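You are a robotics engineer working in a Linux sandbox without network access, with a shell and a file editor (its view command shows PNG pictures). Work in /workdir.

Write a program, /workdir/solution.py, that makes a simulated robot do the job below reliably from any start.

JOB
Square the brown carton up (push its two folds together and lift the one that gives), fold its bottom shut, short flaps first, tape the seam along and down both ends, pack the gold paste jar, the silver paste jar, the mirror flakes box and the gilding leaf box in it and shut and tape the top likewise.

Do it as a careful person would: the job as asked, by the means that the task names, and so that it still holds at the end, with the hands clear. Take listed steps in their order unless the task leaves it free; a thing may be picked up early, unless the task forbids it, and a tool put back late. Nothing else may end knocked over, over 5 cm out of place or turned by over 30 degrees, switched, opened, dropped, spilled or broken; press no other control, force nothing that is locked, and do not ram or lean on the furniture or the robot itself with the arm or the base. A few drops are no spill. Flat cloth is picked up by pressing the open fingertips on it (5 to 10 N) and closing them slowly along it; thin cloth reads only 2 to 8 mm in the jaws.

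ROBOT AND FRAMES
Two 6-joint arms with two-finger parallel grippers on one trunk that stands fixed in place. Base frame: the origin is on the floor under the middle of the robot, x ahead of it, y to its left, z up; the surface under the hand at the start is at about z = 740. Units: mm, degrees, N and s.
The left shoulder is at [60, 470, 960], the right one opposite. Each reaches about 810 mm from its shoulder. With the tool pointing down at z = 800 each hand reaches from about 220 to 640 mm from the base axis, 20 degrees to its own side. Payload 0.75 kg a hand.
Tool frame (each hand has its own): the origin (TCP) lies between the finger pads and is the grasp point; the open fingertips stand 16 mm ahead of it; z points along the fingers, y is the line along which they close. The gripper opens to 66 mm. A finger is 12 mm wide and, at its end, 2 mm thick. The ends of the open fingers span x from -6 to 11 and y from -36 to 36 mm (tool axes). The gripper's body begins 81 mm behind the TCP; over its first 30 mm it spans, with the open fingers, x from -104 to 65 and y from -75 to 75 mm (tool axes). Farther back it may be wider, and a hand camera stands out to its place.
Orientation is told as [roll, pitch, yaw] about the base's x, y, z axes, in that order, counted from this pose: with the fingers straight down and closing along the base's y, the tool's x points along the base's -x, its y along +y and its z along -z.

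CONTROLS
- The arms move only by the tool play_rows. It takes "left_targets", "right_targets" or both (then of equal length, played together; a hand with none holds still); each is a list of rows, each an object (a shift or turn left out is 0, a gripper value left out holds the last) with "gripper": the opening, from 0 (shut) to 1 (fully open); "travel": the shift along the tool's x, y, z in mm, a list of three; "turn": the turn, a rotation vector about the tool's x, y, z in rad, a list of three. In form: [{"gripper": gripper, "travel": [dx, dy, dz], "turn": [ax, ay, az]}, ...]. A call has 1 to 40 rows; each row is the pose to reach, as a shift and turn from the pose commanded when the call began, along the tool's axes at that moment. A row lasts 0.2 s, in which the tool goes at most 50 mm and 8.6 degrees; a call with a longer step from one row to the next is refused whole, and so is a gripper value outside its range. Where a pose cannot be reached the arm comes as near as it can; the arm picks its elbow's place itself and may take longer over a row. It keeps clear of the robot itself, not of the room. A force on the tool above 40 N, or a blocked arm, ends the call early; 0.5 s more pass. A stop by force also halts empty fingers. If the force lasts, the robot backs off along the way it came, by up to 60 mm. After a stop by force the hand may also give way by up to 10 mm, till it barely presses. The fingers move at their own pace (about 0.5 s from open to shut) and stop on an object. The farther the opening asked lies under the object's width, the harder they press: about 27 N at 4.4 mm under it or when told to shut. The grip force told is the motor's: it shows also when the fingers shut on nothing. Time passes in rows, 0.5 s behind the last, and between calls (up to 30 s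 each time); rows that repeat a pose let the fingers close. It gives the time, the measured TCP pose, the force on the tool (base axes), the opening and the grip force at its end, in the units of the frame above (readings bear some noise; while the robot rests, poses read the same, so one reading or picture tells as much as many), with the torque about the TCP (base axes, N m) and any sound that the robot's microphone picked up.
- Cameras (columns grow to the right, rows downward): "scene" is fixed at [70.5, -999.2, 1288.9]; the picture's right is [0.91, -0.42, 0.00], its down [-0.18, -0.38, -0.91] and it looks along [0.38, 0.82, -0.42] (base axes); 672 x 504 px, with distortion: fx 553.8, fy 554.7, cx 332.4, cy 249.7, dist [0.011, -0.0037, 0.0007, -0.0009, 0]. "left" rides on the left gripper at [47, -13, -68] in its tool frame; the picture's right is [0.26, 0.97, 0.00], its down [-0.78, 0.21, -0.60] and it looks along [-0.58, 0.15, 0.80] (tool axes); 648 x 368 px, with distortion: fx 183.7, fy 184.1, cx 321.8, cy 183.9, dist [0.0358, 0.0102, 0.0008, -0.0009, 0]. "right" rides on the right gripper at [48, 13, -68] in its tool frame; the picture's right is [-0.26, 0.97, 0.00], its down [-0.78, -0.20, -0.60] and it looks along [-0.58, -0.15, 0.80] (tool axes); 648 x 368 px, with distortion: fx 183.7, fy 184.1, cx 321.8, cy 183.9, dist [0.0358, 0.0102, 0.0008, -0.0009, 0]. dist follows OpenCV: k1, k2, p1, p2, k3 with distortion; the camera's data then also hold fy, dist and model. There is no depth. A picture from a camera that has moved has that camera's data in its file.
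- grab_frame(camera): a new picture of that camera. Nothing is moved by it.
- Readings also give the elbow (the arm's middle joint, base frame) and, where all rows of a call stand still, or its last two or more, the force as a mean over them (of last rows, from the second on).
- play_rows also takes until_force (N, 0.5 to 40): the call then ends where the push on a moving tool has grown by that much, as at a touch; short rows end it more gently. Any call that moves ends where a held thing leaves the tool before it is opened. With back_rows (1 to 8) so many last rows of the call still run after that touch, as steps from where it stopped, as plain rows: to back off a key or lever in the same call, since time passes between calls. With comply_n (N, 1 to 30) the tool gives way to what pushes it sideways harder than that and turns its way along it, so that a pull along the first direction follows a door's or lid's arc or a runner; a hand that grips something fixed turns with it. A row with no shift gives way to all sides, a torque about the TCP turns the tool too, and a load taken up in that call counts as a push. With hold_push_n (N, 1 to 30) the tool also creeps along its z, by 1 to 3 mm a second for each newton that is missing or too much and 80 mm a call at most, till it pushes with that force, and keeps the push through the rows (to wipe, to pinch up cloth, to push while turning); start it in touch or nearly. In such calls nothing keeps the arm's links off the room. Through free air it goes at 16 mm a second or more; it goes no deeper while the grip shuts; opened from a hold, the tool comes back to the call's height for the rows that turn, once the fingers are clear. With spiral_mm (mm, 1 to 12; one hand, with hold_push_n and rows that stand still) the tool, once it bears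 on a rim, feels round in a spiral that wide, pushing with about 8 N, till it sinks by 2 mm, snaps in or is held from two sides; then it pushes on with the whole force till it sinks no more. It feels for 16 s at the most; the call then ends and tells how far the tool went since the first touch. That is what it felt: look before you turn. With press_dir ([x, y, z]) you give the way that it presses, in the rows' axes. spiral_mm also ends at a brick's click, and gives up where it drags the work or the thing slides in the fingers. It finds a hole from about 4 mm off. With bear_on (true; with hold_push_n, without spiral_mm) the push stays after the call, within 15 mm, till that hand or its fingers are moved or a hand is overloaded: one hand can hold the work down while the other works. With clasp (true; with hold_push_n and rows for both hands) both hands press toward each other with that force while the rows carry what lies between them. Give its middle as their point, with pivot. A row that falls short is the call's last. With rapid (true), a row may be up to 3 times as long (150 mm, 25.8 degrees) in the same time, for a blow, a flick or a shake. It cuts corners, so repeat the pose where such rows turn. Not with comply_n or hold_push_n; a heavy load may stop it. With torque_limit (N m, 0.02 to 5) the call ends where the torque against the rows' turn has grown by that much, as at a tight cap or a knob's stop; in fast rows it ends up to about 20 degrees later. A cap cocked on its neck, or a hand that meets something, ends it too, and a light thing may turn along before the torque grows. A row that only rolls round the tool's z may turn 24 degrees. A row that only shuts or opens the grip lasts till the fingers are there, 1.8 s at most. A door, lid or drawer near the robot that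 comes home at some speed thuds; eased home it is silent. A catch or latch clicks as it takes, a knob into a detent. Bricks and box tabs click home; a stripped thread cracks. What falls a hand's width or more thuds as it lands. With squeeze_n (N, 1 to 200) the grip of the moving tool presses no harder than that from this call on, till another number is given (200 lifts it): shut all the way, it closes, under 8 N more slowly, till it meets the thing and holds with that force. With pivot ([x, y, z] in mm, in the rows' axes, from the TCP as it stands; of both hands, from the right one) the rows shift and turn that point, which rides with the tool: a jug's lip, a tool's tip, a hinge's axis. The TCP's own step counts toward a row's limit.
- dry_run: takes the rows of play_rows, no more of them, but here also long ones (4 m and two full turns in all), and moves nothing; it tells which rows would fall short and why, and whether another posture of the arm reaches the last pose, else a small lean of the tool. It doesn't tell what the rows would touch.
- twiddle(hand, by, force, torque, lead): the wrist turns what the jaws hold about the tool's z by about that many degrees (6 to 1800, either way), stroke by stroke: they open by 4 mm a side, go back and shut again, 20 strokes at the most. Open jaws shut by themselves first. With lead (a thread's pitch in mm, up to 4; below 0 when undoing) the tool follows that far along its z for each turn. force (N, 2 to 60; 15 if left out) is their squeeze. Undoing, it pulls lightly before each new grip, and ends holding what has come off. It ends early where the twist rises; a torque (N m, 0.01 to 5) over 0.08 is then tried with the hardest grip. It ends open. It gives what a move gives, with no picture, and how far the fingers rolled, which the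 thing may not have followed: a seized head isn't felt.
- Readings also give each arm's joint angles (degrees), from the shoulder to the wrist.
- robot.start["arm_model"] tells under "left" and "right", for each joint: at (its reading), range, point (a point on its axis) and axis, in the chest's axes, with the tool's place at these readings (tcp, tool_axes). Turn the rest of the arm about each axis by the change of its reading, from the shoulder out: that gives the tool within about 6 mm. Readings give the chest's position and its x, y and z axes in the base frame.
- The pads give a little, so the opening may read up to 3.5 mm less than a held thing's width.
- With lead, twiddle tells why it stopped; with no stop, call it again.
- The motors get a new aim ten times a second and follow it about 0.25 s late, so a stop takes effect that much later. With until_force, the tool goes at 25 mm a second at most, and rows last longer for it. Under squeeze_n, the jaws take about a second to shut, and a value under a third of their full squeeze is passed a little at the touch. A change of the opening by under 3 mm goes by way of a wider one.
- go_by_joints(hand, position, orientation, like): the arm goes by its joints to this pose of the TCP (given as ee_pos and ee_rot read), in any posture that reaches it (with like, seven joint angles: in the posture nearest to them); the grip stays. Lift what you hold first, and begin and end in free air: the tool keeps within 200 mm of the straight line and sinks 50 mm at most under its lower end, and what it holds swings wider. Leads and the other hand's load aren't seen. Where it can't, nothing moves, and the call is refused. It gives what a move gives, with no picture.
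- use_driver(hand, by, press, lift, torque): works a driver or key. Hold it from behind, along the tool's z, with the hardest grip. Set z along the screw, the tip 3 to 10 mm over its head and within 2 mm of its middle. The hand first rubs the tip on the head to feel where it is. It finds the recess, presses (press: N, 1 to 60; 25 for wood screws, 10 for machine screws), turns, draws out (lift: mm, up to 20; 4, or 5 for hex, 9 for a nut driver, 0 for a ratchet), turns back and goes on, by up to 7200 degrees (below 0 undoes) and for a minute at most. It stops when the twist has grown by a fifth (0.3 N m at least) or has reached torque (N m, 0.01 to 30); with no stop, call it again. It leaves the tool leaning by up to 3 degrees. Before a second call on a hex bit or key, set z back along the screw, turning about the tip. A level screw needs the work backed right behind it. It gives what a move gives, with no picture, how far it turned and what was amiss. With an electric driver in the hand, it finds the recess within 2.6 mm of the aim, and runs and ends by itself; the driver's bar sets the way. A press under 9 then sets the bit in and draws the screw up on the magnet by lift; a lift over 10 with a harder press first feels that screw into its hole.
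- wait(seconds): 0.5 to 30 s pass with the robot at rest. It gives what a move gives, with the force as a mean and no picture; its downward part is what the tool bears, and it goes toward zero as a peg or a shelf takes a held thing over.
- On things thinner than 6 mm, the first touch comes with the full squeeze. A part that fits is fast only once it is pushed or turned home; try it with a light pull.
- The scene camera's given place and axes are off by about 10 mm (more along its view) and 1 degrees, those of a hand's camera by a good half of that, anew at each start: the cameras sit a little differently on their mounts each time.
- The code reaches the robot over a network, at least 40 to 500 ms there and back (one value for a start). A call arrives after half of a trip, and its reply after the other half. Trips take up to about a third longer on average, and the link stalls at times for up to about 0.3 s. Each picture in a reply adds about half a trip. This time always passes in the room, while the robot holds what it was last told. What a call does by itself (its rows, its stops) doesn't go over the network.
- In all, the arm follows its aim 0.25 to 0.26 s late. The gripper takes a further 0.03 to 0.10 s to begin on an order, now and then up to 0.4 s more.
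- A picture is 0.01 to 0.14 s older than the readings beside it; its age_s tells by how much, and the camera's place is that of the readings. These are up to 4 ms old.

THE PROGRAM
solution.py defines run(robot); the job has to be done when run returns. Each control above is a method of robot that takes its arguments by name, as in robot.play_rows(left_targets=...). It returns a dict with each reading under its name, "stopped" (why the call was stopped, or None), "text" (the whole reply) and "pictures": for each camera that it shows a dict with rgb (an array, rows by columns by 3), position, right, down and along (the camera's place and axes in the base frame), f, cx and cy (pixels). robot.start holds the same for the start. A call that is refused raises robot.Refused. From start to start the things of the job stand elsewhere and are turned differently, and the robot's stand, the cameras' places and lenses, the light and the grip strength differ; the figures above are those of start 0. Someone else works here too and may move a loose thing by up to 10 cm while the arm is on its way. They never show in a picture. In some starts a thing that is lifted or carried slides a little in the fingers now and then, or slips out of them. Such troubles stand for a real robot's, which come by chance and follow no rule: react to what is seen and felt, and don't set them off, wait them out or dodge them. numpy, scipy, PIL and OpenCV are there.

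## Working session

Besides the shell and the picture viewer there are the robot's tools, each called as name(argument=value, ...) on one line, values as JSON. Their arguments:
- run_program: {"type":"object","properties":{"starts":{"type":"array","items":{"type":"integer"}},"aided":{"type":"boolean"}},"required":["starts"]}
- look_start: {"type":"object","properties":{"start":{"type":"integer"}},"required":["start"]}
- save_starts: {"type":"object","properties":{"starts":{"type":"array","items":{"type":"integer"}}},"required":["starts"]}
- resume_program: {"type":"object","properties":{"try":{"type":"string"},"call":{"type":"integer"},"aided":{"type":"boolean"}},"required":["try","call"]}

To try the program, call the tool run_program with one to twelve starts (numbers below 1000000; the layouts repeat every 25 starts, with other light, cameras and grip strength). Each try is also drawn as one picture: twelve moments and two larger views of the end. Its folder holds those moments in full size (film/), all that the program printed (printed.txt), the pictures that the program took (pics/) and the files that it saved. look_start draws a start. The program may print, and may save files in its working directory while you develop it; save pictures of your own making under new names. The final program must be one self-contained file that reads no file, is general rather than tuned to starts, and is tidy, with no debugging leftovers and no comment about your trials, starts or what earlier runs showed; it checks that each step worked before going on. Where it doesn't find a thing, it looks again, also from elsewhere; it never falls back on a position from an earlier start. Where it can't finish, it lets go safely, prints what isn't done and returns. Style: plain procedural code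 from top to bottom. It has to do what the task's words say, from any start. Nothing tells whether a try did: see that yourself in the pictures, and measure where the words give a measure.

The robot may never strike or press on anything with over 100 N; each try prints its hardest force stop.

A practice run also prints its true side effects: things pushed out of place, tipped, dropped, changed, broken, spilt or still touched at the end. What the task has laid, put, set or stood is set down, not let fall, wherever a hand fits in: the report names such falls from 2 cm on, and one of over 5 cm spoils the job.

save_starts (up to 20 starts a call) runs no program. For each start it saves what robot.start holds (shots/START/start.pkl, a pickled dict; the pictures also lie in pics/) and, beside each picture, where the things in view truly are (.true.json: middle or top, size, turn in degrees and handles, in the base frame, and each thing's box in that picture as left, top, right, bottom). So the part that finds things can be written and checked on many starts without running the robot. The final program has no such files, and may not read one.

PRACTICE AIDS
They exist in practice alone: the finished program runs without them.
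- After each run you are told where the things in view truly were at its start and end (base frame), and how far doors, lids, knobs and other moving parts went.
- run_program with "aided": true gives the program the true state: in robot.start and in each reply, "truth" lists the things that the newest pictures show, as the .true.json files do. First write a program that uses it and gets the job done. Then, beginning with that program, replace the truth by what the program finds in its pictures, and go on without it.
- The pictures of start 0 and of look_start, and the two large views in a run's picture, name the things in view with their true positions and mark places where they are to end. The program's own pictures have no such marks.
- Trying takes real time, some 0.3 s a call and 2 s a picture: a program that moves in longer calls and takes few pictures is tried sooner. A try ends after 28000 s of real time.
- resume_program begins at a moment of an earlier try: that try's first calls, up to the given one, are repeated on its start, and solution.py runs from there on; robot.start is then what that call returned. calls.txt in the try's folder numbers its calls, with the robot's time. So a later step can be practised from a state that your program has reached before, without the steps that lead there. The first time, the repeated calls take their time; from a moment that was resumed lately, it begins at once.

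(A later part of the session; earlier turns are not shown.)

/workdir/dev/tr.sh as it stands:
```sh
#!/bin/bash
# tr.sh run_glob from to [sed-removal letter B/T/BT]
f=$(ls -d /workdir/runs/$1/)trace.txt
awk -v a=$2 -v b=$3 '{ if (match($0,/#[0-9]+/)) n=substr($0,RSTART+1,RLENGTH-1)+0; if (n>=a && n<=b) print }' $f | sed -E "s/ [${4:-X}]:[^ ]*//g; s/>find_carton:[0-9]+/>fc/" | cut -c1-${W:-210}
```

```bash
cd /workdir; f(){ sed -E 's/tape_seam://; s/ B:[0-9]*,[0-9]*,/ /; s/w2[12] //; s/ [0-9]+ [0-9]+ [0-9]\] / ] /'; }; dev/tr.sh 047_start50 190 222 T | f | grep -v " L\["; echo; dev/tr.sh 047_start55 168 196 T | f | grep -v " L\["; sed -n 1525,1554p solution.py | cat -n | sed -n '1p;13p;18p'
```

```text
#191 335s 1525 R[501 -46 1065]e[-5 4 -2]F[-9 -8 -8]q61 C[382 -33 -15 ] 88,87 gun[3 3 -3][0 1 1] roller[125 12 -56]  
#192 336s 1526 R[503 -47 1072]e[-3 2 4]F[1 0 -3]q59 C[382 -33 -15 ] 88,87 gun[2 2 -3][-1 1 1] roller[131 8 -50]  
#193 337s 1526 R[505 -48 1070]e[-1 1 3]F[-5 -4 -4]q59 C[382 -33 -15 ] 88,88 gun[3 2 -3][-2 1 1] roller[133 7 -52]  
#194 338s 1526 R[506 -49 1065]e[0 0 -2]F[0 2 0]q60 C[382 -33 -15 ] 88,88 gun[3 2 -3][1 1 1] roller[133 7 -57]  
#195 339s 1526 R[507 -51 1065]e[1 -2 -3]F[0 1 -9]q60 C[382 -33 -15 ] 89,88 gun[2 3 -3][-1 1 1] roller[134 5 -57]  
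#196 342s 1528 R[471 -38 1066]e[-2 3 -1]F[16 9 -3]q67 C[379 -32 -15 ] 90,89 gun[3 3 -3][-1 2 4] roller[112 9 -55]  
#197 343s 1529 R[471 -38 1067]e[-2 3 -1]F[0 -4 -8]q67 C[379 -32 -15 ] 90,90 gun[3 3 -3][-1 1 4] roller[113 9 -54]  
#198 345s 1529 R[469 -36 1093]e[-4 5 -1]F[-6 -9 -9]q62 C[379 -32 -15 ] 90,90 gun[4 3 -3][-2 2 5] roller[114 12 -28]  
#199 346s 1528 R[469 -36 1095]e[-4 4 1]F[-3 -6 -10]q61 C[379 -32 -15 ] 90,90 gun[4 3 -4][-1 1 5] roller[113 11 -26]  
#200 349s 1528 R[463 -35 1074]e[-4 4 7]F[14 8 0]q68 C[379 -32 -15 ] 90,90 gun[4 3 -3][0 2 6] roller[113 14 -46]  
#201 352s 1529 R[462 -33 1095]e[-5 6 0]F[-4 -8 -8]q63 C[378 -32 -14 ] 90,90 gun[4 3 -3][-1 1 6] roller[111 13 -26]  rip
#202 353s 1534 R[462 -34 1095]e[-5 6 0]F[3 -2 -6]q63 C[378 -32 -14 ] 90,90 gun[4 4 -3][-2 2 6] roller[110 13 -26]  
#203 355s 1534 R[462 -33 1116]e[-5 6 -1]F[-5 -8 -10]q58 C[378 -32 -14 ] 90,90 gun[4 3 -4][-1 1 6] roller[111 13 -5]  
#204 356s 1535 R[462 -34 1116]e[-5 6 0]F[4 0 -4]q58 C[378 -32 -14 ] 90,90 gun[4 3 -4][-1 2 7] roller[112 13 -4]  
#205 360s 1535 R[488 -43 1126]e[0 2 -4]F[-6 -4 -6]q48 C[378 -32 -14 ] 90,90 gun[5 3 -4][0 3 2] roller[118 16 2]  
#206 362s 1536 R[482 -43 1117]e[5 -1 -14]F[14 10 2]q52 C[378 -32 -14 ] 90,90 gun[5 3 -3][0 3 2] roller[112 11 -6]  
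#207 363s 1537 R[482 -43 1117]e[5 -2 -15]F[3 2 -4]q52 C[378 -32 -14 ] 90,90 gun[5 3 -4][1 3 2] roller[112 10 -7]  
#208 367s 1537 R[405 -25 1131]e[3 -3 1]F[8 7 8]q67 C[377 -33 -14 ] 90,90 gun[3 5 -1][-10 -4 3] roller[47 -18 11]  rip
>> #212 heard 1542 snap
#212 383s 1542 R[283 10 1130]e[3 0 0]F[5 8 7]q78 C[377 -33 -14 ] 90,90 gun[2 5 -1][-11 -4 3] roller[-82 -20 11]  snap
#213 386s 1543 R[159 43 1077]e[3 -1 -2]F[2 -2 2]q89 C[377 -33 -14 ] 90,90 gun[1 4 1][-11 -5 4] roller[-92 -26 13]  
#214 388s 1544 R[153 45 1076]e[1 1 -2]F[1 0 -2]q90 C[377 -33 -14 ] 90,90 gun[3 2 2][-7 -4 -4] roller[-92 -20 14]  
#215 390s 1546 R[133 51 1073]e[2 1 -2]F[2 -7 -5]q88 C[377 -33 -14 ] 90,90 gun[3 1 2][-7 -4 -4] roller[-119 -20 5]  
#216 392s 1546 R[125 52 1058]e[1 0 -1]F[0 1 -1]q89 C[377 -33 -14 ] 90,90 gun[2 2 2][-6 -4 -4] roller[-127 -21 -9]  
#217 394s 1546 R[125 52 1041]e[1 0 -2]F[0 1 -1]q90 C[377 -33 -14 ] 90,90 gun[3 1 2][-7 -4 -4] roller[-121 -23 -21]  
#218 396s 1547 R[129 51 1033]e[-2 1 -1]F[-4 0 0]q92 C[378 -33 -14 ] 90,90 gun[2 -1 4][0 -7 -6] roller[-122 -27 -33]  
#219 398s 1548 R[132 51 1014]e[0 1 1]F[-6 1 1]q94 C[378 -33 -14 ] 90,90 gun[2 -3 4][4 -10 -7] roller[-123 -33 -53]  
#220 399s 1550 R[158 46 1032]e[5 1 -4]F[-3 2 -9]q94 C[378 -33 -14 ] 90,90 gun[1 -3 5][6 -11 -7] roller[-124 -36 -54]  
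#221 401s 1550 R[176 40 1050]e[4 1 -1]F[-4 3 -8]q94 C[378 -33 -14 ] 90,90 gun[1 -3 4][6 -11 -7] roller[-126 -35 -48]  
#222 402s 1550 R[200 32 1064]e[3 0 0]F[-4 2 -7]q93 C[378 -33 -14 ] 90,90 gun[1 -3 4][6 -11 -7] roller[-131 -36 -45]  

#168 280s 1528 R[474 -39 1070]e[-2 2 2]F[14 8 -2]q67 C[381 -37 -12 ] 89,88 gun[0 1 1][-1 -1 4] roller[112 -2 -48]  
#169 282s 1529 R[472 -38 1097]e[-3 3 2]F[-6 -8 -8]q62 C[380 -37 -12 ] 89,89 gun[1 1 0][0 -1 4] roller[111 1 -22]  
#170 283s 1528 R[472 -38 1096]e[-4 3 2]F[5 2 -4]q61 C[380 -37 -12 ] 90,89 gun[0 1 0][-2 0 4] roller[111 1 -22]  
#171 286s 1528 R[465 -37 1077]e[-4 3 9]F[14 8 0]q68 C[380 -37 -12 ] 90,90 gun[1 1 0][1 0 6] roller[112 3 -42]  
>> #172 heard 1529 rip, rip
#172 288s 1529 R[463 -35 1102]e[-7 4 8]F[-5 -9 -9]q63 C[379 -37 -12 ] 90,90 gun[1 1 0][-1 0 6] roller[111 4 -16]  rip, rip
#173 289s 1534 R[462 -35 1102]e[-7 4 8]F[2 -2 -7]q63 C[379 -37 -12 ] 90,90 gun[1 1 0][-1 0 6] roller[111 4 -16]  
#174 291s 1534 R[462 -33 1120]e[-7 6 4]F[-6 -9 -8]q57 C[379 -37 -11 ] 90,90 gun[0 1 0][0 0 6] roller[106 6 3]  
#175 292s 1535 R[462 -33 1120]e[-8 6 4]F[-2 -3 -7]q57 C[379 -37 -11 ] 90,90 gun[0 1 0][0 0 6] roller[106 6 3]  
#176 295s 1535 R[489 -43 1128]e[-1 1 -1]F[-11 -8 -10]q48 C[379 -37 -12 ] 90,90 gun[1 1 0][1 1 2] roller[116 4 8]  
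#177 296s 1536 R[490 -43 1128]e[0 1 -1]F[6 4 0]q48 C[379 -37 -11 ] 90,90 gun[1 1 0][-1 0 3] roller[118 0 8]  
#178 298s 1536 R[483 -42 1120]e[4 0 -11]F[11 9 0]q50 C[379 -37 -12 ] 90,90 gun[1 1 0][0 1 2] roller[108 -3 0]  
#179 298s 1537 R[483 -42 1118]e[4 -1 -14]F[-1 -1 -7]q51 C[379 -37 -11 ] 90,90 gun[1 1 0][0 1 2] roller[110 -2 -2]  
>> #180 heard 1537 rip, rip
#180 302s 1537 R[405 -28 1129]e[2 -2 0]F[9 8 6]q68 C[379 -37 -12 ] 90,90 gun[2 1 0][-2 1 6] roller[48 -1 10]  rip, rip
>> #184 heard 1542 rip, rip, rip, rip
#184 318s 1542 R[281 -3 1129]e[2 -2 0]F[5 9 6]q82 C[379 -37 -11 ] 90,90 gun[2 1 -1][-1 1 6] roller[-78 0 10]  rip, rip, rip, rip
#185 321s 1543 R[155 24 1077]e[1 -1 -2]F[1 0 2]q96 C[379 -37 -11 ] 90,90 gun[2 0 -1][-1 0 6] roller[-93 -4 10]  rip
#186 323s 1544 R[150 26 1078]e[0 0 0]F[1 2 -1]q97 C[379 -37 -11 ] 90,90 gun[3 -1 -1][0 0 0] roller[-86 1 20]  
#187 325s 1546 R[130 30 1076]e[1 0 1]F[2 -7 -6]q96 C[379 -37 -11 ] 90,90 gun[3 -1 -1][0 0 -1] roller[-114 0 10]  
#188 326s 1546 R[122 31 1060]e[1 -1 0]F[0 0 -1]q97 C[379 -37 -11 ] 90,90 gun[3 -1 0][0 0 -1] roller[-121 0 -4]  
#189 328s 1546 R[117 32 1048]e[-4 1 5]F[-2 -1 1]q99 C[379 -37 -11 ] 90,90 gun[2 -1 -1][0 -1 -2] roller[-121 -1 -10]  rip
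#190 330s 1547 R[125 32 1044]e[-5 2 9]F[-6 1 4]q100 C[390 -39 -10 ] 90,90 gun[1 -1 0][1 -2 -3] roller[-111 0 -10]  
#191 331s 1548 R[126 32 1028]e[-4 2 15]F[-9 3 8]q102 C[402 -40 -9 ] 90,90 gun[1 -1 0][2 -3 1] roller[-98 -3 -12]  
#192 333s 1550 R[147 27 1053]e[-4 2 17]F[-7 2 -1]q101 C[402 -40 -9 ] 90,90 gun[1 -1 0][2 -4 1] roller[-99 -5 -10]  
#193 334s 1550 R[167 22 1072]e[-4 1 21]F[-8 0 2]q100 C[402 -40 -9 ] 90,90 gun[1 -1 0][2 -4 1] roller[-99 -3 -8]  
#194 335s 1550 R[192 16 1090]e[-3 -1 26]F[-6 1 4]q99 C[402 -40 -9 ] 90,90 gun[1 -1 0][2 -5 0] roller[-99 -4 -7]  
#195 336s 1550 R[219 10 1104]e[-2 -1 31]F[-6 1 6]q96 C[402 -40 -9 ] 90,90 gun[0 0 0][2 -5 0] roller[-99 -3 -5]  
#196 338s 1550 R[247 4 1114]e[0 -2 36]F[-5 -2 10]q94 C[402 -40 -9 ] 90,90 gun[0 0 0][2 -6 0] roller[-98 -4 -3]  
>> TROUBLE Trouble("the tape wasn't cut") [('tape_seam', 1554)]
     1	    move(roller_at(128, -52, -100), mm=12)
    13	    move(roller_at(41, 11, -106, 6), mm=5, push={"right": -8 * Z})
    18	    move(roller_at(-85, 11, -106, 6), mm=6)
```

```bash
cd /workdir; f(){ sed -E 's/tape_seam://; s/ [BT]:[0-9]*,[0-9]*,/ /; s/w2[12] //; s/ [0-9]+ [0-9]+ [0-9]\] / ] /; s/ R\[[^]]*\]/ /'; }; dev/tr.sh 047_start57 171 182 T | f | grep -v " L\[\|heard"; echo; dev/tr.sh 047_start51 285 296 T | f | grep -v " L\[\|heard"; echo;  dev/tr.sh 047_start51 531 554 B | f | grep -v " L\[\|heard"; ls runs/03[0-2]_start7/*.png
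```

```text
#171 329s 1542 e[2 0 0]F[5 8 7]q79 C[384 -31 -14 ] 90,90 gun[0 0 -1][0 0 4] roller[-86 2 10]  rip, rip, rip, rip
#172 332s 1543 e[3 1 0]F[1 1 3]q90 C[384 -31 -14 ] 90,90 gun[0 0 -2][0 0 4] roller[-98 2 10]  
#173 334s 1544 e[0 1 1]F[2 1 0]q91 C[384 -31 -14 ] 90,90 gun[1 -1 -1][0 0 0] roller[-88 4 23]  
#174 336s 1546 e[1 1 0]F[3 -9 -6]q89 C[384 -31 -14 ] 90,90 gun[1 -2 -2][0 0 0] roller[-115 5 12]  
#175 338s 1546 e[0 1 1]F[0 2 -2]q90 C[384 -31 -14 ] 90,90 gun[1 -1 -2][0 0 0] roller[-123 5 -1]  
#176 340s 1546 e[0 1 2]F[-1 1 -1]q92 C[384 -31 -14 ] 90,90 gun[1 0 -2][0 0 0] roller[-117 4 -11]  
#177 342s 1547 e[0 1 3]F[-5 3 1]q94 C[384 -31 -14 ] 90,90 gun[2 -2 -2][1 0 -6] roller[-118 5 -29]  rip
#178 344s 1548 e[-1 2 3]F[-6 3 2]q95 C[384 -31 -14 ] 90,90 gun[2 -1 -2][1 1 -6] roller[-118 8 -48]  rip
#179 345s 1550 e[1 0 -2]F[-3 1 -9]q96 C[384 -31 -14 ] 90,90 gun[2 -2 -2][2 0 -6] roller[-118 7 -50]  
#180 346s 1550 e[0 1 -1]F[-3 2 -10]q95 C[384 -31 -14 ] 90,90 gun[2 -1 -2][1 0 -6] roller[-119 5 -47]  snap
#181 348s 1555 e[1 0 -1]F[0 0 -9]q93 C[384 -31 -14 ] 90,90 gun[3 -1 -2][0 0 -6] roller[-154 4 -49]  
#182 350s 1556 e[1 0 -1]F[-4 -8 -10]q69 C[384 -31 -14 ] 90,90 gun[3 -1 -1][4 0 -6] roller[-160 7 57]  

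#285 455s 1542 e[2 2 0]F[6 8 5]q80 C[376 -35 -16 ] 90,90 gun[2 5 0][-2 2 6] roller[-77 7 10]  rip, rip, rip, rip
#286 459s 1543 e[1 1 -1]F[1 -8 -3]q87 C[376 -35 -16 ] 90,90 gun[3 4 0][-2 1 5] roller[-93 2 10]  rip
#287 461s 1544 e[-1 1 -2]F[1 -1 -2]q89 C[376 -35 -16 ] 90,90 gun[5 4 0][-1 1 0] roller[-83 5 22]  
#288 463s 1546 e[1 2 1]F[2 -8 -6]q86 C[376 -35 -16 ] 90,90 gun[4 4 -1][0 1 0] roller[-109 7 16]  
#289 464s 1546 e[0 1 -1]F[1 -1 -2]q87 C[376 -35 -16 ] 90,90 gun[4 4 0][-1 1 0] roller[-116 4 -1]  
#290 466s 1546 e[-4 2 3]F[-2 0 2]q88 C[376 -35 -16 ] 90,90 gun[4 3 0][-1 1 -2] roller[-120 6 -11]  rip
#291 468s 1547 e[-2 2 2]F[-5 1 0]q90 C[380 -36 -16 ] 90,90 gun[4 3 0][0 0 -6] roller[-117 2 -28]  rip
#292 469s 1548 e[-2 2 2]F[-8 1 1]q93 C[380 -36 -16 ] 90,90 gun[4 3 0][0 0 -6] roller[-117 2 -49]  rip
#293 471s 1550 e[0 2 -3]F[-4 7 -8]q93 C[380 -36 -16 ] 90,90 gun[4 2 0][0 0 -6] roller[-117 2 -50]  
#294 472s 1550 e[-1 1 -2]F[-5 5 -8]q93 C[380 -36 -16 ] 90,90 gun[4 3 0][0 0 -6] roller[-118 1 -47]  snap
#295 473s 1555 e[1 2 0]F[-1 2 -9]q91 C[380 -36 -16 ] 90,90 gun[3 3 0][-1 0 -6] roller[-152 3 -47]  
#296 476s 1556 e[1 1 -1]F[-4 -9 -9]q69 C[380 -36 -16 ] 90,90 gun[2 3 0][0 0 -6] roller[-156 2 59]  

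#531 857s 1526 e[1 1 0]F[-8 -6 -6]q71 C[370 -30 -10 ] 88,88 gun[-3 3 1][-3 -1 -1] roller[129 -6 -48]  
#532 858s 1526 e[0 -1 -3]F[10 8 -5]q72 C[370 -30 -10 ] 88,88 gun[-3 3 0][-1 -1 -1] roller[126 -7 -51]  
#533 859s 1526 e[0 0 0]F[2 2 -8]q71 C[370 -30 -10 ] 88,88 gun[-2 3 0][-3 -1 -1] roller[127 -7 -49]  
#534 862s 1528 e[1 0 1]F[15 6 -3]q79 C[370 -30 -10 ] 89,89 gun[-1 4 1][0 -1 4] roller[119 -3 -48]  
#535 865s 1529 e[-2 3 0]F[5 -1 -9]q75 C[370 -30 -10 ] 90,90 gun[-1 3 0][0 -1 4] roller[117 -1 -22]  rip
#536 867s 1534 e[-6 4 4]F[4 1 -7]q72 C[370 -30 -10 ] 90,90 gun[-1 3 0][0 0 5] roller[111 5 4]  rip
#537 869s 1535 e[-2 2 -2]F[-9 -7 -8]q66 C[370 -30 -10 ] 90,90 gun[-1 4 0][0 0 4] roller[123 1 10]  
#538 870s 1536 e[-2 2 -2]F[1 1 -4]q66 C[370 -30 -10 ] 90,90 gun[-1 3 0][0 0 4] roller[123 1 10]  
#539 872s 1536 e[2 0 -13]F[6 4 -5]q68 C[370 -30 -10 ] 90,90 gun[-1 3 0][0 0 3] roller[112 -4 1]  
#540 876s 1537 e[2 -1 -2]F[8 6 2]q83 C[370 -30 -10 ] 90,90 gun[-2 3 0][0 0 3] roller[38 -1 10]  rip, rip
#544 892s 1542 e[1 1 -3]F[5 8 3]q95 C[370 -30 -10 ] 90,90 gun[-2 4 0][0 0 4] roller[-87 -2 10]  rip, rip, rip, rip
#545 896s 1543 e[1 -1 -2]F[2 -6 0]q105 C[370 -30 -10 ] 90,90 gun[-1 4 0][-1 0 4] roller[-98 -5 10]  
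#546 898s 1544 e[0 -1 -2]F[1 -1 -2]q106 C[370 -30 -10 ] 90,90 gun[1 3 0][0 0 0] roller[-84 -2 25]  
#547 900s 1546 e[0 0 1]F[2 -7 -4]q104 C[370 -30 -10 ] 90,90 gun[1 3 0][0 0 0] roller[-112 -1 17]  
#548 901s 1546 e[0 0 -2]F[2 -2 -2]q104 C[370 -30 -10 ] 90,90 gun[1 3 0][0 0 0] roller[-118 -2 1]  
#549 903s 1546 e[0 0 -1]F[1 -1 -2]q105 C[370 -30 -10 ] 90,90 gun[1 3 0][0 0 0] roller[-116 -2 -10]  
#550 905s 1547 e[-3 2 5]F[-6 1 2]q106 C[376 -32 -9 ] 90,90 gun[0 3 0][0 -2 -3] roller[-109 -4 -11]  rip
#551 906s 1548 e[-5 5 15]F[-9 2 9]q107 C[382 -33 -9 ] 90,90 gun[-1 3 0][1 -4 -1] roller[-103 -3 -11]  
#552 908s 1550 e[-5 4 16]F[-8 9 3]q108 C[382 -33 -9 ] 90,90 gun[-1 2 0][1 -5 0] roller[-104 -5 -10]  
#553 909s 1550 e[-5 4 20]F[-8 6 4]q108 C[382 -33 -9 ] 90,90 gun[-2 2 0][1 -5 0] roller[-104 -4 -9]  
#554 910s 1550 e[-4 4 24]F[-7 0 4]q107 C[382 -33 -9 ] 90,90 gun[-2 3 0][2 -5 -1] roller[-105 -3 -7]  
runs/030_start7/film.png
runs/030_start7/s180_left_.png
runs/031_start7/film.png
runs/032_start7/film.png
runs/032_start7/s177_left_.png
```

```bash
cd /workdir/dev; wc -l arm.py cam.py room.py see.py go.py items.py flat.py box.py main.py dbg2.py; cat mk2.sh; cat arm.py
```

```text
  307 arm.py
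   46 cam.py
  129 room.py
  308 see.py
  204 go.py
  131 items.py
  190 flat.py
  334 box.py
   46 main.py
  120 dbg2.py
 1815 total
#!/bin/bash
# mk2.sh [LAST step] [RETRY] [resume run] [resume call] ; "final" builds the clean file
cd /workdir/dev; cat arm.py cam.py room.py see.py go.py items.py flat.py box.py main.py > ../solution.py
if [ "$1" != final ]; then
echo "LAST=${1:-99}; RETRY=${2:-0}; RESUME=${3:+('$3',$4) or }None" >> ../solution.py; cat dbg2.py >> ../solution.py; fi
mkdir -p /tmp/mock; cd /tmp/mock; python3 -c "exec(open('/workdir/solution.py').read())" && python3 -m pyflakes /workdir/solution.py 2>/dev/null | head; wc -l /workdir/solution.py
from contextlib import suppress
from functools import partial

import cv2
import numpy as np
from scipy.ndimage import correlate1d, gaussian_filter1d
from scipy.optimize import least_squares
from scipy.spatial.transform import Rotation as Rot

X, Y, Z = np.eye(3)
TABLE = 740.0
SIDE = {"left": -1, "right": 1}
DOWN = np.diag([-1.0, 1.0, -1.0])
FLANGE = np.array([[0, 0, 1.0], [0, 1, 0], [-1, 0, 0]])
HAND = 199.744
Q_MIN = np.array([-175, -104, 2, -175, -105, -175.0])
Q_MAX = np.array([175, 70, 178, 175, 126, 175.0])
# How far the servos give, in degrees per N m, and the dead band of their friction.
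GIVE = np.array([0.3, 0.185, 0.12, 0.6, 0.3, 0.6])
STICK = np.array([0.13, 0.55, 0.42, 0.1, 0.2, 0.15])
STICK_LOAD = np.array([0, 0.08, 0, 0, 0, 0])

S = {}


class Trouble(Exception):
    pass


def vec(*a):
    return np.array(a, float)


def unit(v):
    return np.asarray(v, float) / (np.linalg.norm(v, axis=-1, keepdims=True) + 1e-12)


def cs(deg):
    return np.cos(np.radians(deg)), np.sin(np.radians(deg))


def rot(axis, deg):
    return cv2.Rodrigues(np.asarray(axis, float) * np.radians(deg))[0]


def turn_of(R):
    return Rot.from_matrix(R).as_rotvec(degrees=True)


def wrap(a, period=360):
    return (a + period / 2) % period - period / 2


def frame(z, y):
    """Tool axes with the fingers along z and closing as nearly along y as can be."""
    z = unit(z)
    y = unit(y - z * (z @ y))
    return np.column_stack([np.cross(y, z), y, z])


def compose(a, b):
    return a[0] + a[1] @ b[0], a[1] @ b[1]


def inverse(a):
    return -a[1].T @ a[0], a[1].T


def nudge(a, x):
    return a[0] + x[:3], rot(x[3:6], 1) @ a[1]


def between(a, b, t):
    return a[0] + (b[0] - a[0]) * t, a[1] @ rot(turn_of(a[1].T @ b[1]), t)


def shoulder(hand):
    return vec(60, -470 * SIDE[hand], 960)


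def chain(hand, q):
    """Tool pose, elbow, wrist and joint axes at the joint angles q."""
    s = SIDE[hand]
    R = rot(Z, s * q[0]) @ rot(Y, q[1])
    elbow = shoulder(hand) + R @ vec(59.55, 0, 300)
    R = R @ rot(Y, q[2] - 90)
    wrist = elbow + 300 * R[:, 0]
    axes = [s * Z, R[:, 1], R[:, 1], s * R[:, 0]]
    R = R @ rot(X, s * q[3]) @ rot(Y, q[4])
    axes += [R[:, 1], s * R[:, 0]]
    R = R @ rot(X, s * q[5])
    return (wrist + HAND * R[:, 0], R @ FLANGE), elbow, wrist, np.array(axes)


def fk(hand, q):
    return chain(hand, q)[0]


def weight_torque(hand, q):
    (p, R), elbow, wrist, axes = chain(hand, q)
    base = shoulder(hand)
    kg, at = S["load"][hand]
    parts = [(0.79, base + 0.74 * (elbow - base), 2), (0.74, elbow + 0.57 * (wrist - elbow), 3),
             (0.81, p + R @ vec(-20, 0, -110), 6), (kg, p + R @ at, 6)]
    joints = np.array([base, base, elbow, wrist, wrist, wrist])
    torque = np.zeros(6)
    for mass, c, n in parts:
        arm = c - joints[:n]
        torque[:n] += mass * 9.81e-3 * (arm[:, 0] * axes[:n, 1] - arm[:, 1] * axes[:n, 0])
    return torque


def ik(hand, pose, near=None):
    """Joint angles for a tool pose (elbow up), or None where it is out of reach."""
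    s = SIDE[hand]
    w = pose[0] - HAND * pose[1][:, 2] - shoulder(hand)
    d, upper = np.linalg.norm(w), np.hypot(59.55, 300)
    if not 20 < d < upper + 300:
        return None
    waist, rise = np.degrees([np.arctan2(w[1], w[0]), np.arcsin(w[2] / d)])
    q1 = 90 - rise - np.degrees(np.arccos((upper**2 + d * d - 300**2) / (2 * upper * d)) + np.arctan2(59.55, 300))
    dip = np.degrees(np.arccos((300**2 + d * d - upper**2) / (600 * d))) - rise
    M = (rot(Z, waist) @ rot(Y, dip)).T @ pose[1] @ FLANGE.T
    a, b, c = np.degrees([np.arctan2(M[1, 0], -M[2, 0]), np.arccos(np.clip(M[0, 0], -1, 1)), np.arctan2(M[0, 1], M[0, 2])])
    ways = [vec(s * waist, q1, dip - q1 + 90, wrap(s * a + f), k * b, wrap(s * c + f)) for f, k in ((0, 1), (180, -1))]
    return ways[0] if near is None else min(ways, key=lambda q: np.abs(q - near).sum())


def read_pose(hand):
    r = S["last"]
    return vec(*r[hand + "_ee_pos"]), Rot.from_euler("xyz", r[hand + "_ee_rot"], degrees=True).as_matrix() @ DOWN


def read_joints(hand):
    told = np.delete(vec(*S["last"][hand + "_joint angles"]), 2)
    fine = ik(hand, read_pose(hand), told)
    return fine if fine is not None and np.abs(fine - told).max() < 0.5 else told


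def true_joints(hand):
    return read_joints(hand) + S["offset"][hand]


def pose_at(hand, q):
    return compose(S["base"][hand], fk(hand, q))


def joints_for(hand, pose, near=None):
    return ik(hand, compose(inverse(S["base"][hand]), pose), near)


def tool(hand):
    return pose_at(hand, true_joints(hand))


def aim(hand):
    return pose_at(hand, S["aim"][hand])


def width(hand):
    return S["last"][hand + "_gripper_width"]


def resend(hand):
    p, R = S["sent"][hand]
    S["last"] = S["robot"].go_by_joints(hand=hand, position=p.tolist(), like=S["last"][hand + "_joint angles"],
                                        orientation=Rot.from_matrix(R @ DOWN).as_euler("xyz", degrees=True).tolist())


def resync(hand):
    """Take the place where the arm stands as its aim, and tell it so."""
    for key in "lean", "trim":
        S[key][hand] = np.zeros(6)
    S["aim"][hand] = true_joints(hand)
    S["sent"][hand] = command(hand, S["aim"][hand], np.zeros(3))
    resend(hand)


def begin(robot):
    S.update(robot=robot, last=robot.start, sent={}, aim={}, lean={}, trim={}, push={}, grip={h: 1.0 for h in SIDE},
             offset={h: np.zeros(6) for h in SIDE}, mount={h: np.zeros(6) for h in ("left", "right", "scene")},
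             load={h: (0.0, np.zeros(3)) for h in SIDE}, held={h: np.zeros((0, 4)) for h in SIDE},
             base={h: (np.zeros(3), np.eye(3)) for h in SIDE}, holds={h: None for h in SIDE}, items={}, unsure=False)
    S["jar side"] = 0


def push_torque(hand, q, force):
    (p, _), elbow, wrist, axes = chain(hand, q)
    return np.cross(axes, p - np.array([shoulder(hand)] * 2 + [elbow] + [wrist] * 3)) @ force / 1000


def command(hand, q, force, eased=False):
    """The pose to ask for so that the soft, sticky joints come to rest at q and push with this force."""
    S["lean"][hand] = np.clip(S["lean"][hand] + (q - S["aim"][hand]) / 0.12, -1, 1)
    S["aim"][hand], S["push"][hand] = q, force
    torque = push_torque(hand, q, force) - weight_torque(hand, q)
    ahead = S["lean"][hand] * (STICK + STICK_LOAD * np.abs(torque)) * (not eased)
    return fk(hand, q - S["offset"][hand] + GIVE * torque + ahead + S["trim"][hand])


def steps(a, b, mm, deg):
    return max(np.linalg.norm(b[0] - a[0]) / mm, np.linalg.norm(turn_of(a[1].T @ b[1])) / deg)


def send(poses):
    """Play rows that lead through these poses. Gives the reason if the call was stopped."""
    rows = {}
    for h in poses:
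        moves = [compose(inverse(S["sent"][h]), pose) for pose in poses[h]]
        rows[h + "_targets"] = [{"gripper": S["grip"][h], "travel": p.tolist(), "turn": np.radians(turn_of(R)).tolist()} for p, R in moves]
    S["last"] = S["robot"].play_rows(**rows)
    S["sent"].update({h: poses[h][-1] for h in poses})
    return S["last"]["stopped"]


def pace(hand, a, b):
    """The rows that a joint step takes; a stretched or laden arm goes slowly."""
    laden = S["load"][hand][0] > 0
    return max(abs(b[1] - a[1]) / 2.4, abs(b[2] - a[2]) / 4.5) * (laden or min(a[2], b[2]) < 50)


def play(paths, grip=None, push=None):
    """Play joint paths while the pushes change evenly. Friction in the joints reads as force, and a stop comes from how
    much that reading changes within a call, so a strained arm is eased in a call of its own first."""
    strained = [h for h in paths if np.linalg.norm(S["last"][h + "_contact_force"] + S["push"][h]) > 14]
    why = strained and send({h: [command(h, S["aim"][h], S["push"][h], True)] for h in strained})
    S["grip"].update(grip or {})
    count = max(map(len, paths.values()))
    paths = {h: np.array(path + path[-1:] * (count - len(path))) for h, path in paths.items()}
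    push = {h: (push or {}).get(h, S["push"][h]) for h in paths}
    forces = {h: np.linspace(S["push"][h], push[h], count + 1) for h in paths}
    asked = {h: [S["sent"][h]] for h in paths}
    for k in range(count):
        n = max(pace(h, S["aim"][h], paths[h][k]) for h in paths)
        new = {h: command(h, paths[h][k], forces[h][k + 1]) for h in paths}
        n = int(max(n, *(steps(asked[h][-1], new[h], 49, 8.4) for h in paths))) + 1
        for h in paths:
            asked[h] += [between(asked[h][-1], new[h], (i + 1) / n) for i in range(n)]
    for first in range(1, len(asked[h]), 40):
        why = why or send({h: asked[h][first:first + 40] for h in paths})
    if why:
        for h in SIDE:
            (resync if h in paths else resend)(h)
        if "left the tool" not in why or any(S["holds"].values()):
            raise Trouble(why)
        k = np.argmin(sum(np.abs(paths[h] - S["aim"][h]).sum(1) for h in paths))
        play({h: list(paths[h][k:]) for h in paths}, push=push)


def solve(hand, poses, q=None):
    q = S["aim"][hand] if q is None else q
    path = []
    for pose in poses:
        q = joints_for(hand, pose, q)
        if q is None or (q < Q_MIN + 2).any() or (q > Q_MAX - 2).any():
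            raise Trouble(f"the {hand} hand can't reach {np.round(pose[0])}")
        path.append(q)
    return path


def move(goals, mm=30, deg=7, grip=None, push=None):
    """Straight moves of one or both hands, at mm and deg a row."""
    n = int(max(steps(aim(h), g, mm, deg) for h, g in goals.items())) + 1
    play({h: solve(h, [between(aim(h), g, (k + 1) / n) for k in range(n)]) for h, g in goals.items()}, grip, push)


def swing_path(hand, goal, q0):
    """Joint path through free air: the wrist turns by its joints while the fingertips keep to a line."""
    q1, p0 = joints_for(hand, goal), pose_at(hand, q0)[0]
    if q1 is None:
        raise Trouble(f"the {hand} hand can't reach {np.round(goal[0])}")
    n = int(max(np.abs(q1 - q0).max() / 7.5, np.linalg.norm(goal[0] - p0) / 42)) + 1
    path = []
    for t in np.arange(1, n + 1) / n:
        q = q0 + (q1 - q0) * t
        low = p0[2] + (goal[0][2] - p0[2]) * t - pose_at(hand, q)[0][2]
        reach = np.linalg.norm((fk(hand, q)[0] - shoulder(hand))[:2])
        q[1] -= np.degrees(max(low, 0) / reach)
        path.append(q)
    return path


def swing(goals, grip=None):
    play({h: swing_path(h, g, S["aim"][h]) for h, g in goals.items()}, grip)


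def hold(hands, rows=1, grip=None, push=None):
    play({h: [S["aim"][h]] * rows for h in hands}, grip, push)


def jaws(hand, opening):
    hold([hand], 2, {hand: opening})
    return width(hand)


def settle(*hands, within=1.5):
    """In free air: creep on until the hands are where they were sent."""
    for _ in range(3):
        off = [h for h in hands if np.linalg.norm(tool(h)[0] - aim(h)[0]) > within]
        if not off:
            return
        for h in off:
            miss = S["aim"][h] - true_joints(h)
            stuck = miss * S["lean"][h] > 0
            S["trim"][h] = np.clip(np.where(stuck, S["trim"][h] + 0.8 * miss, 0.5 * S["trim"][h] + 0.3 * miss), -1.5, 1.5)
            S["lean"][h] = np.where(np.abs(miss) > 0.08, np.sign(miss), S["lean"][h])
        hold(off)
```

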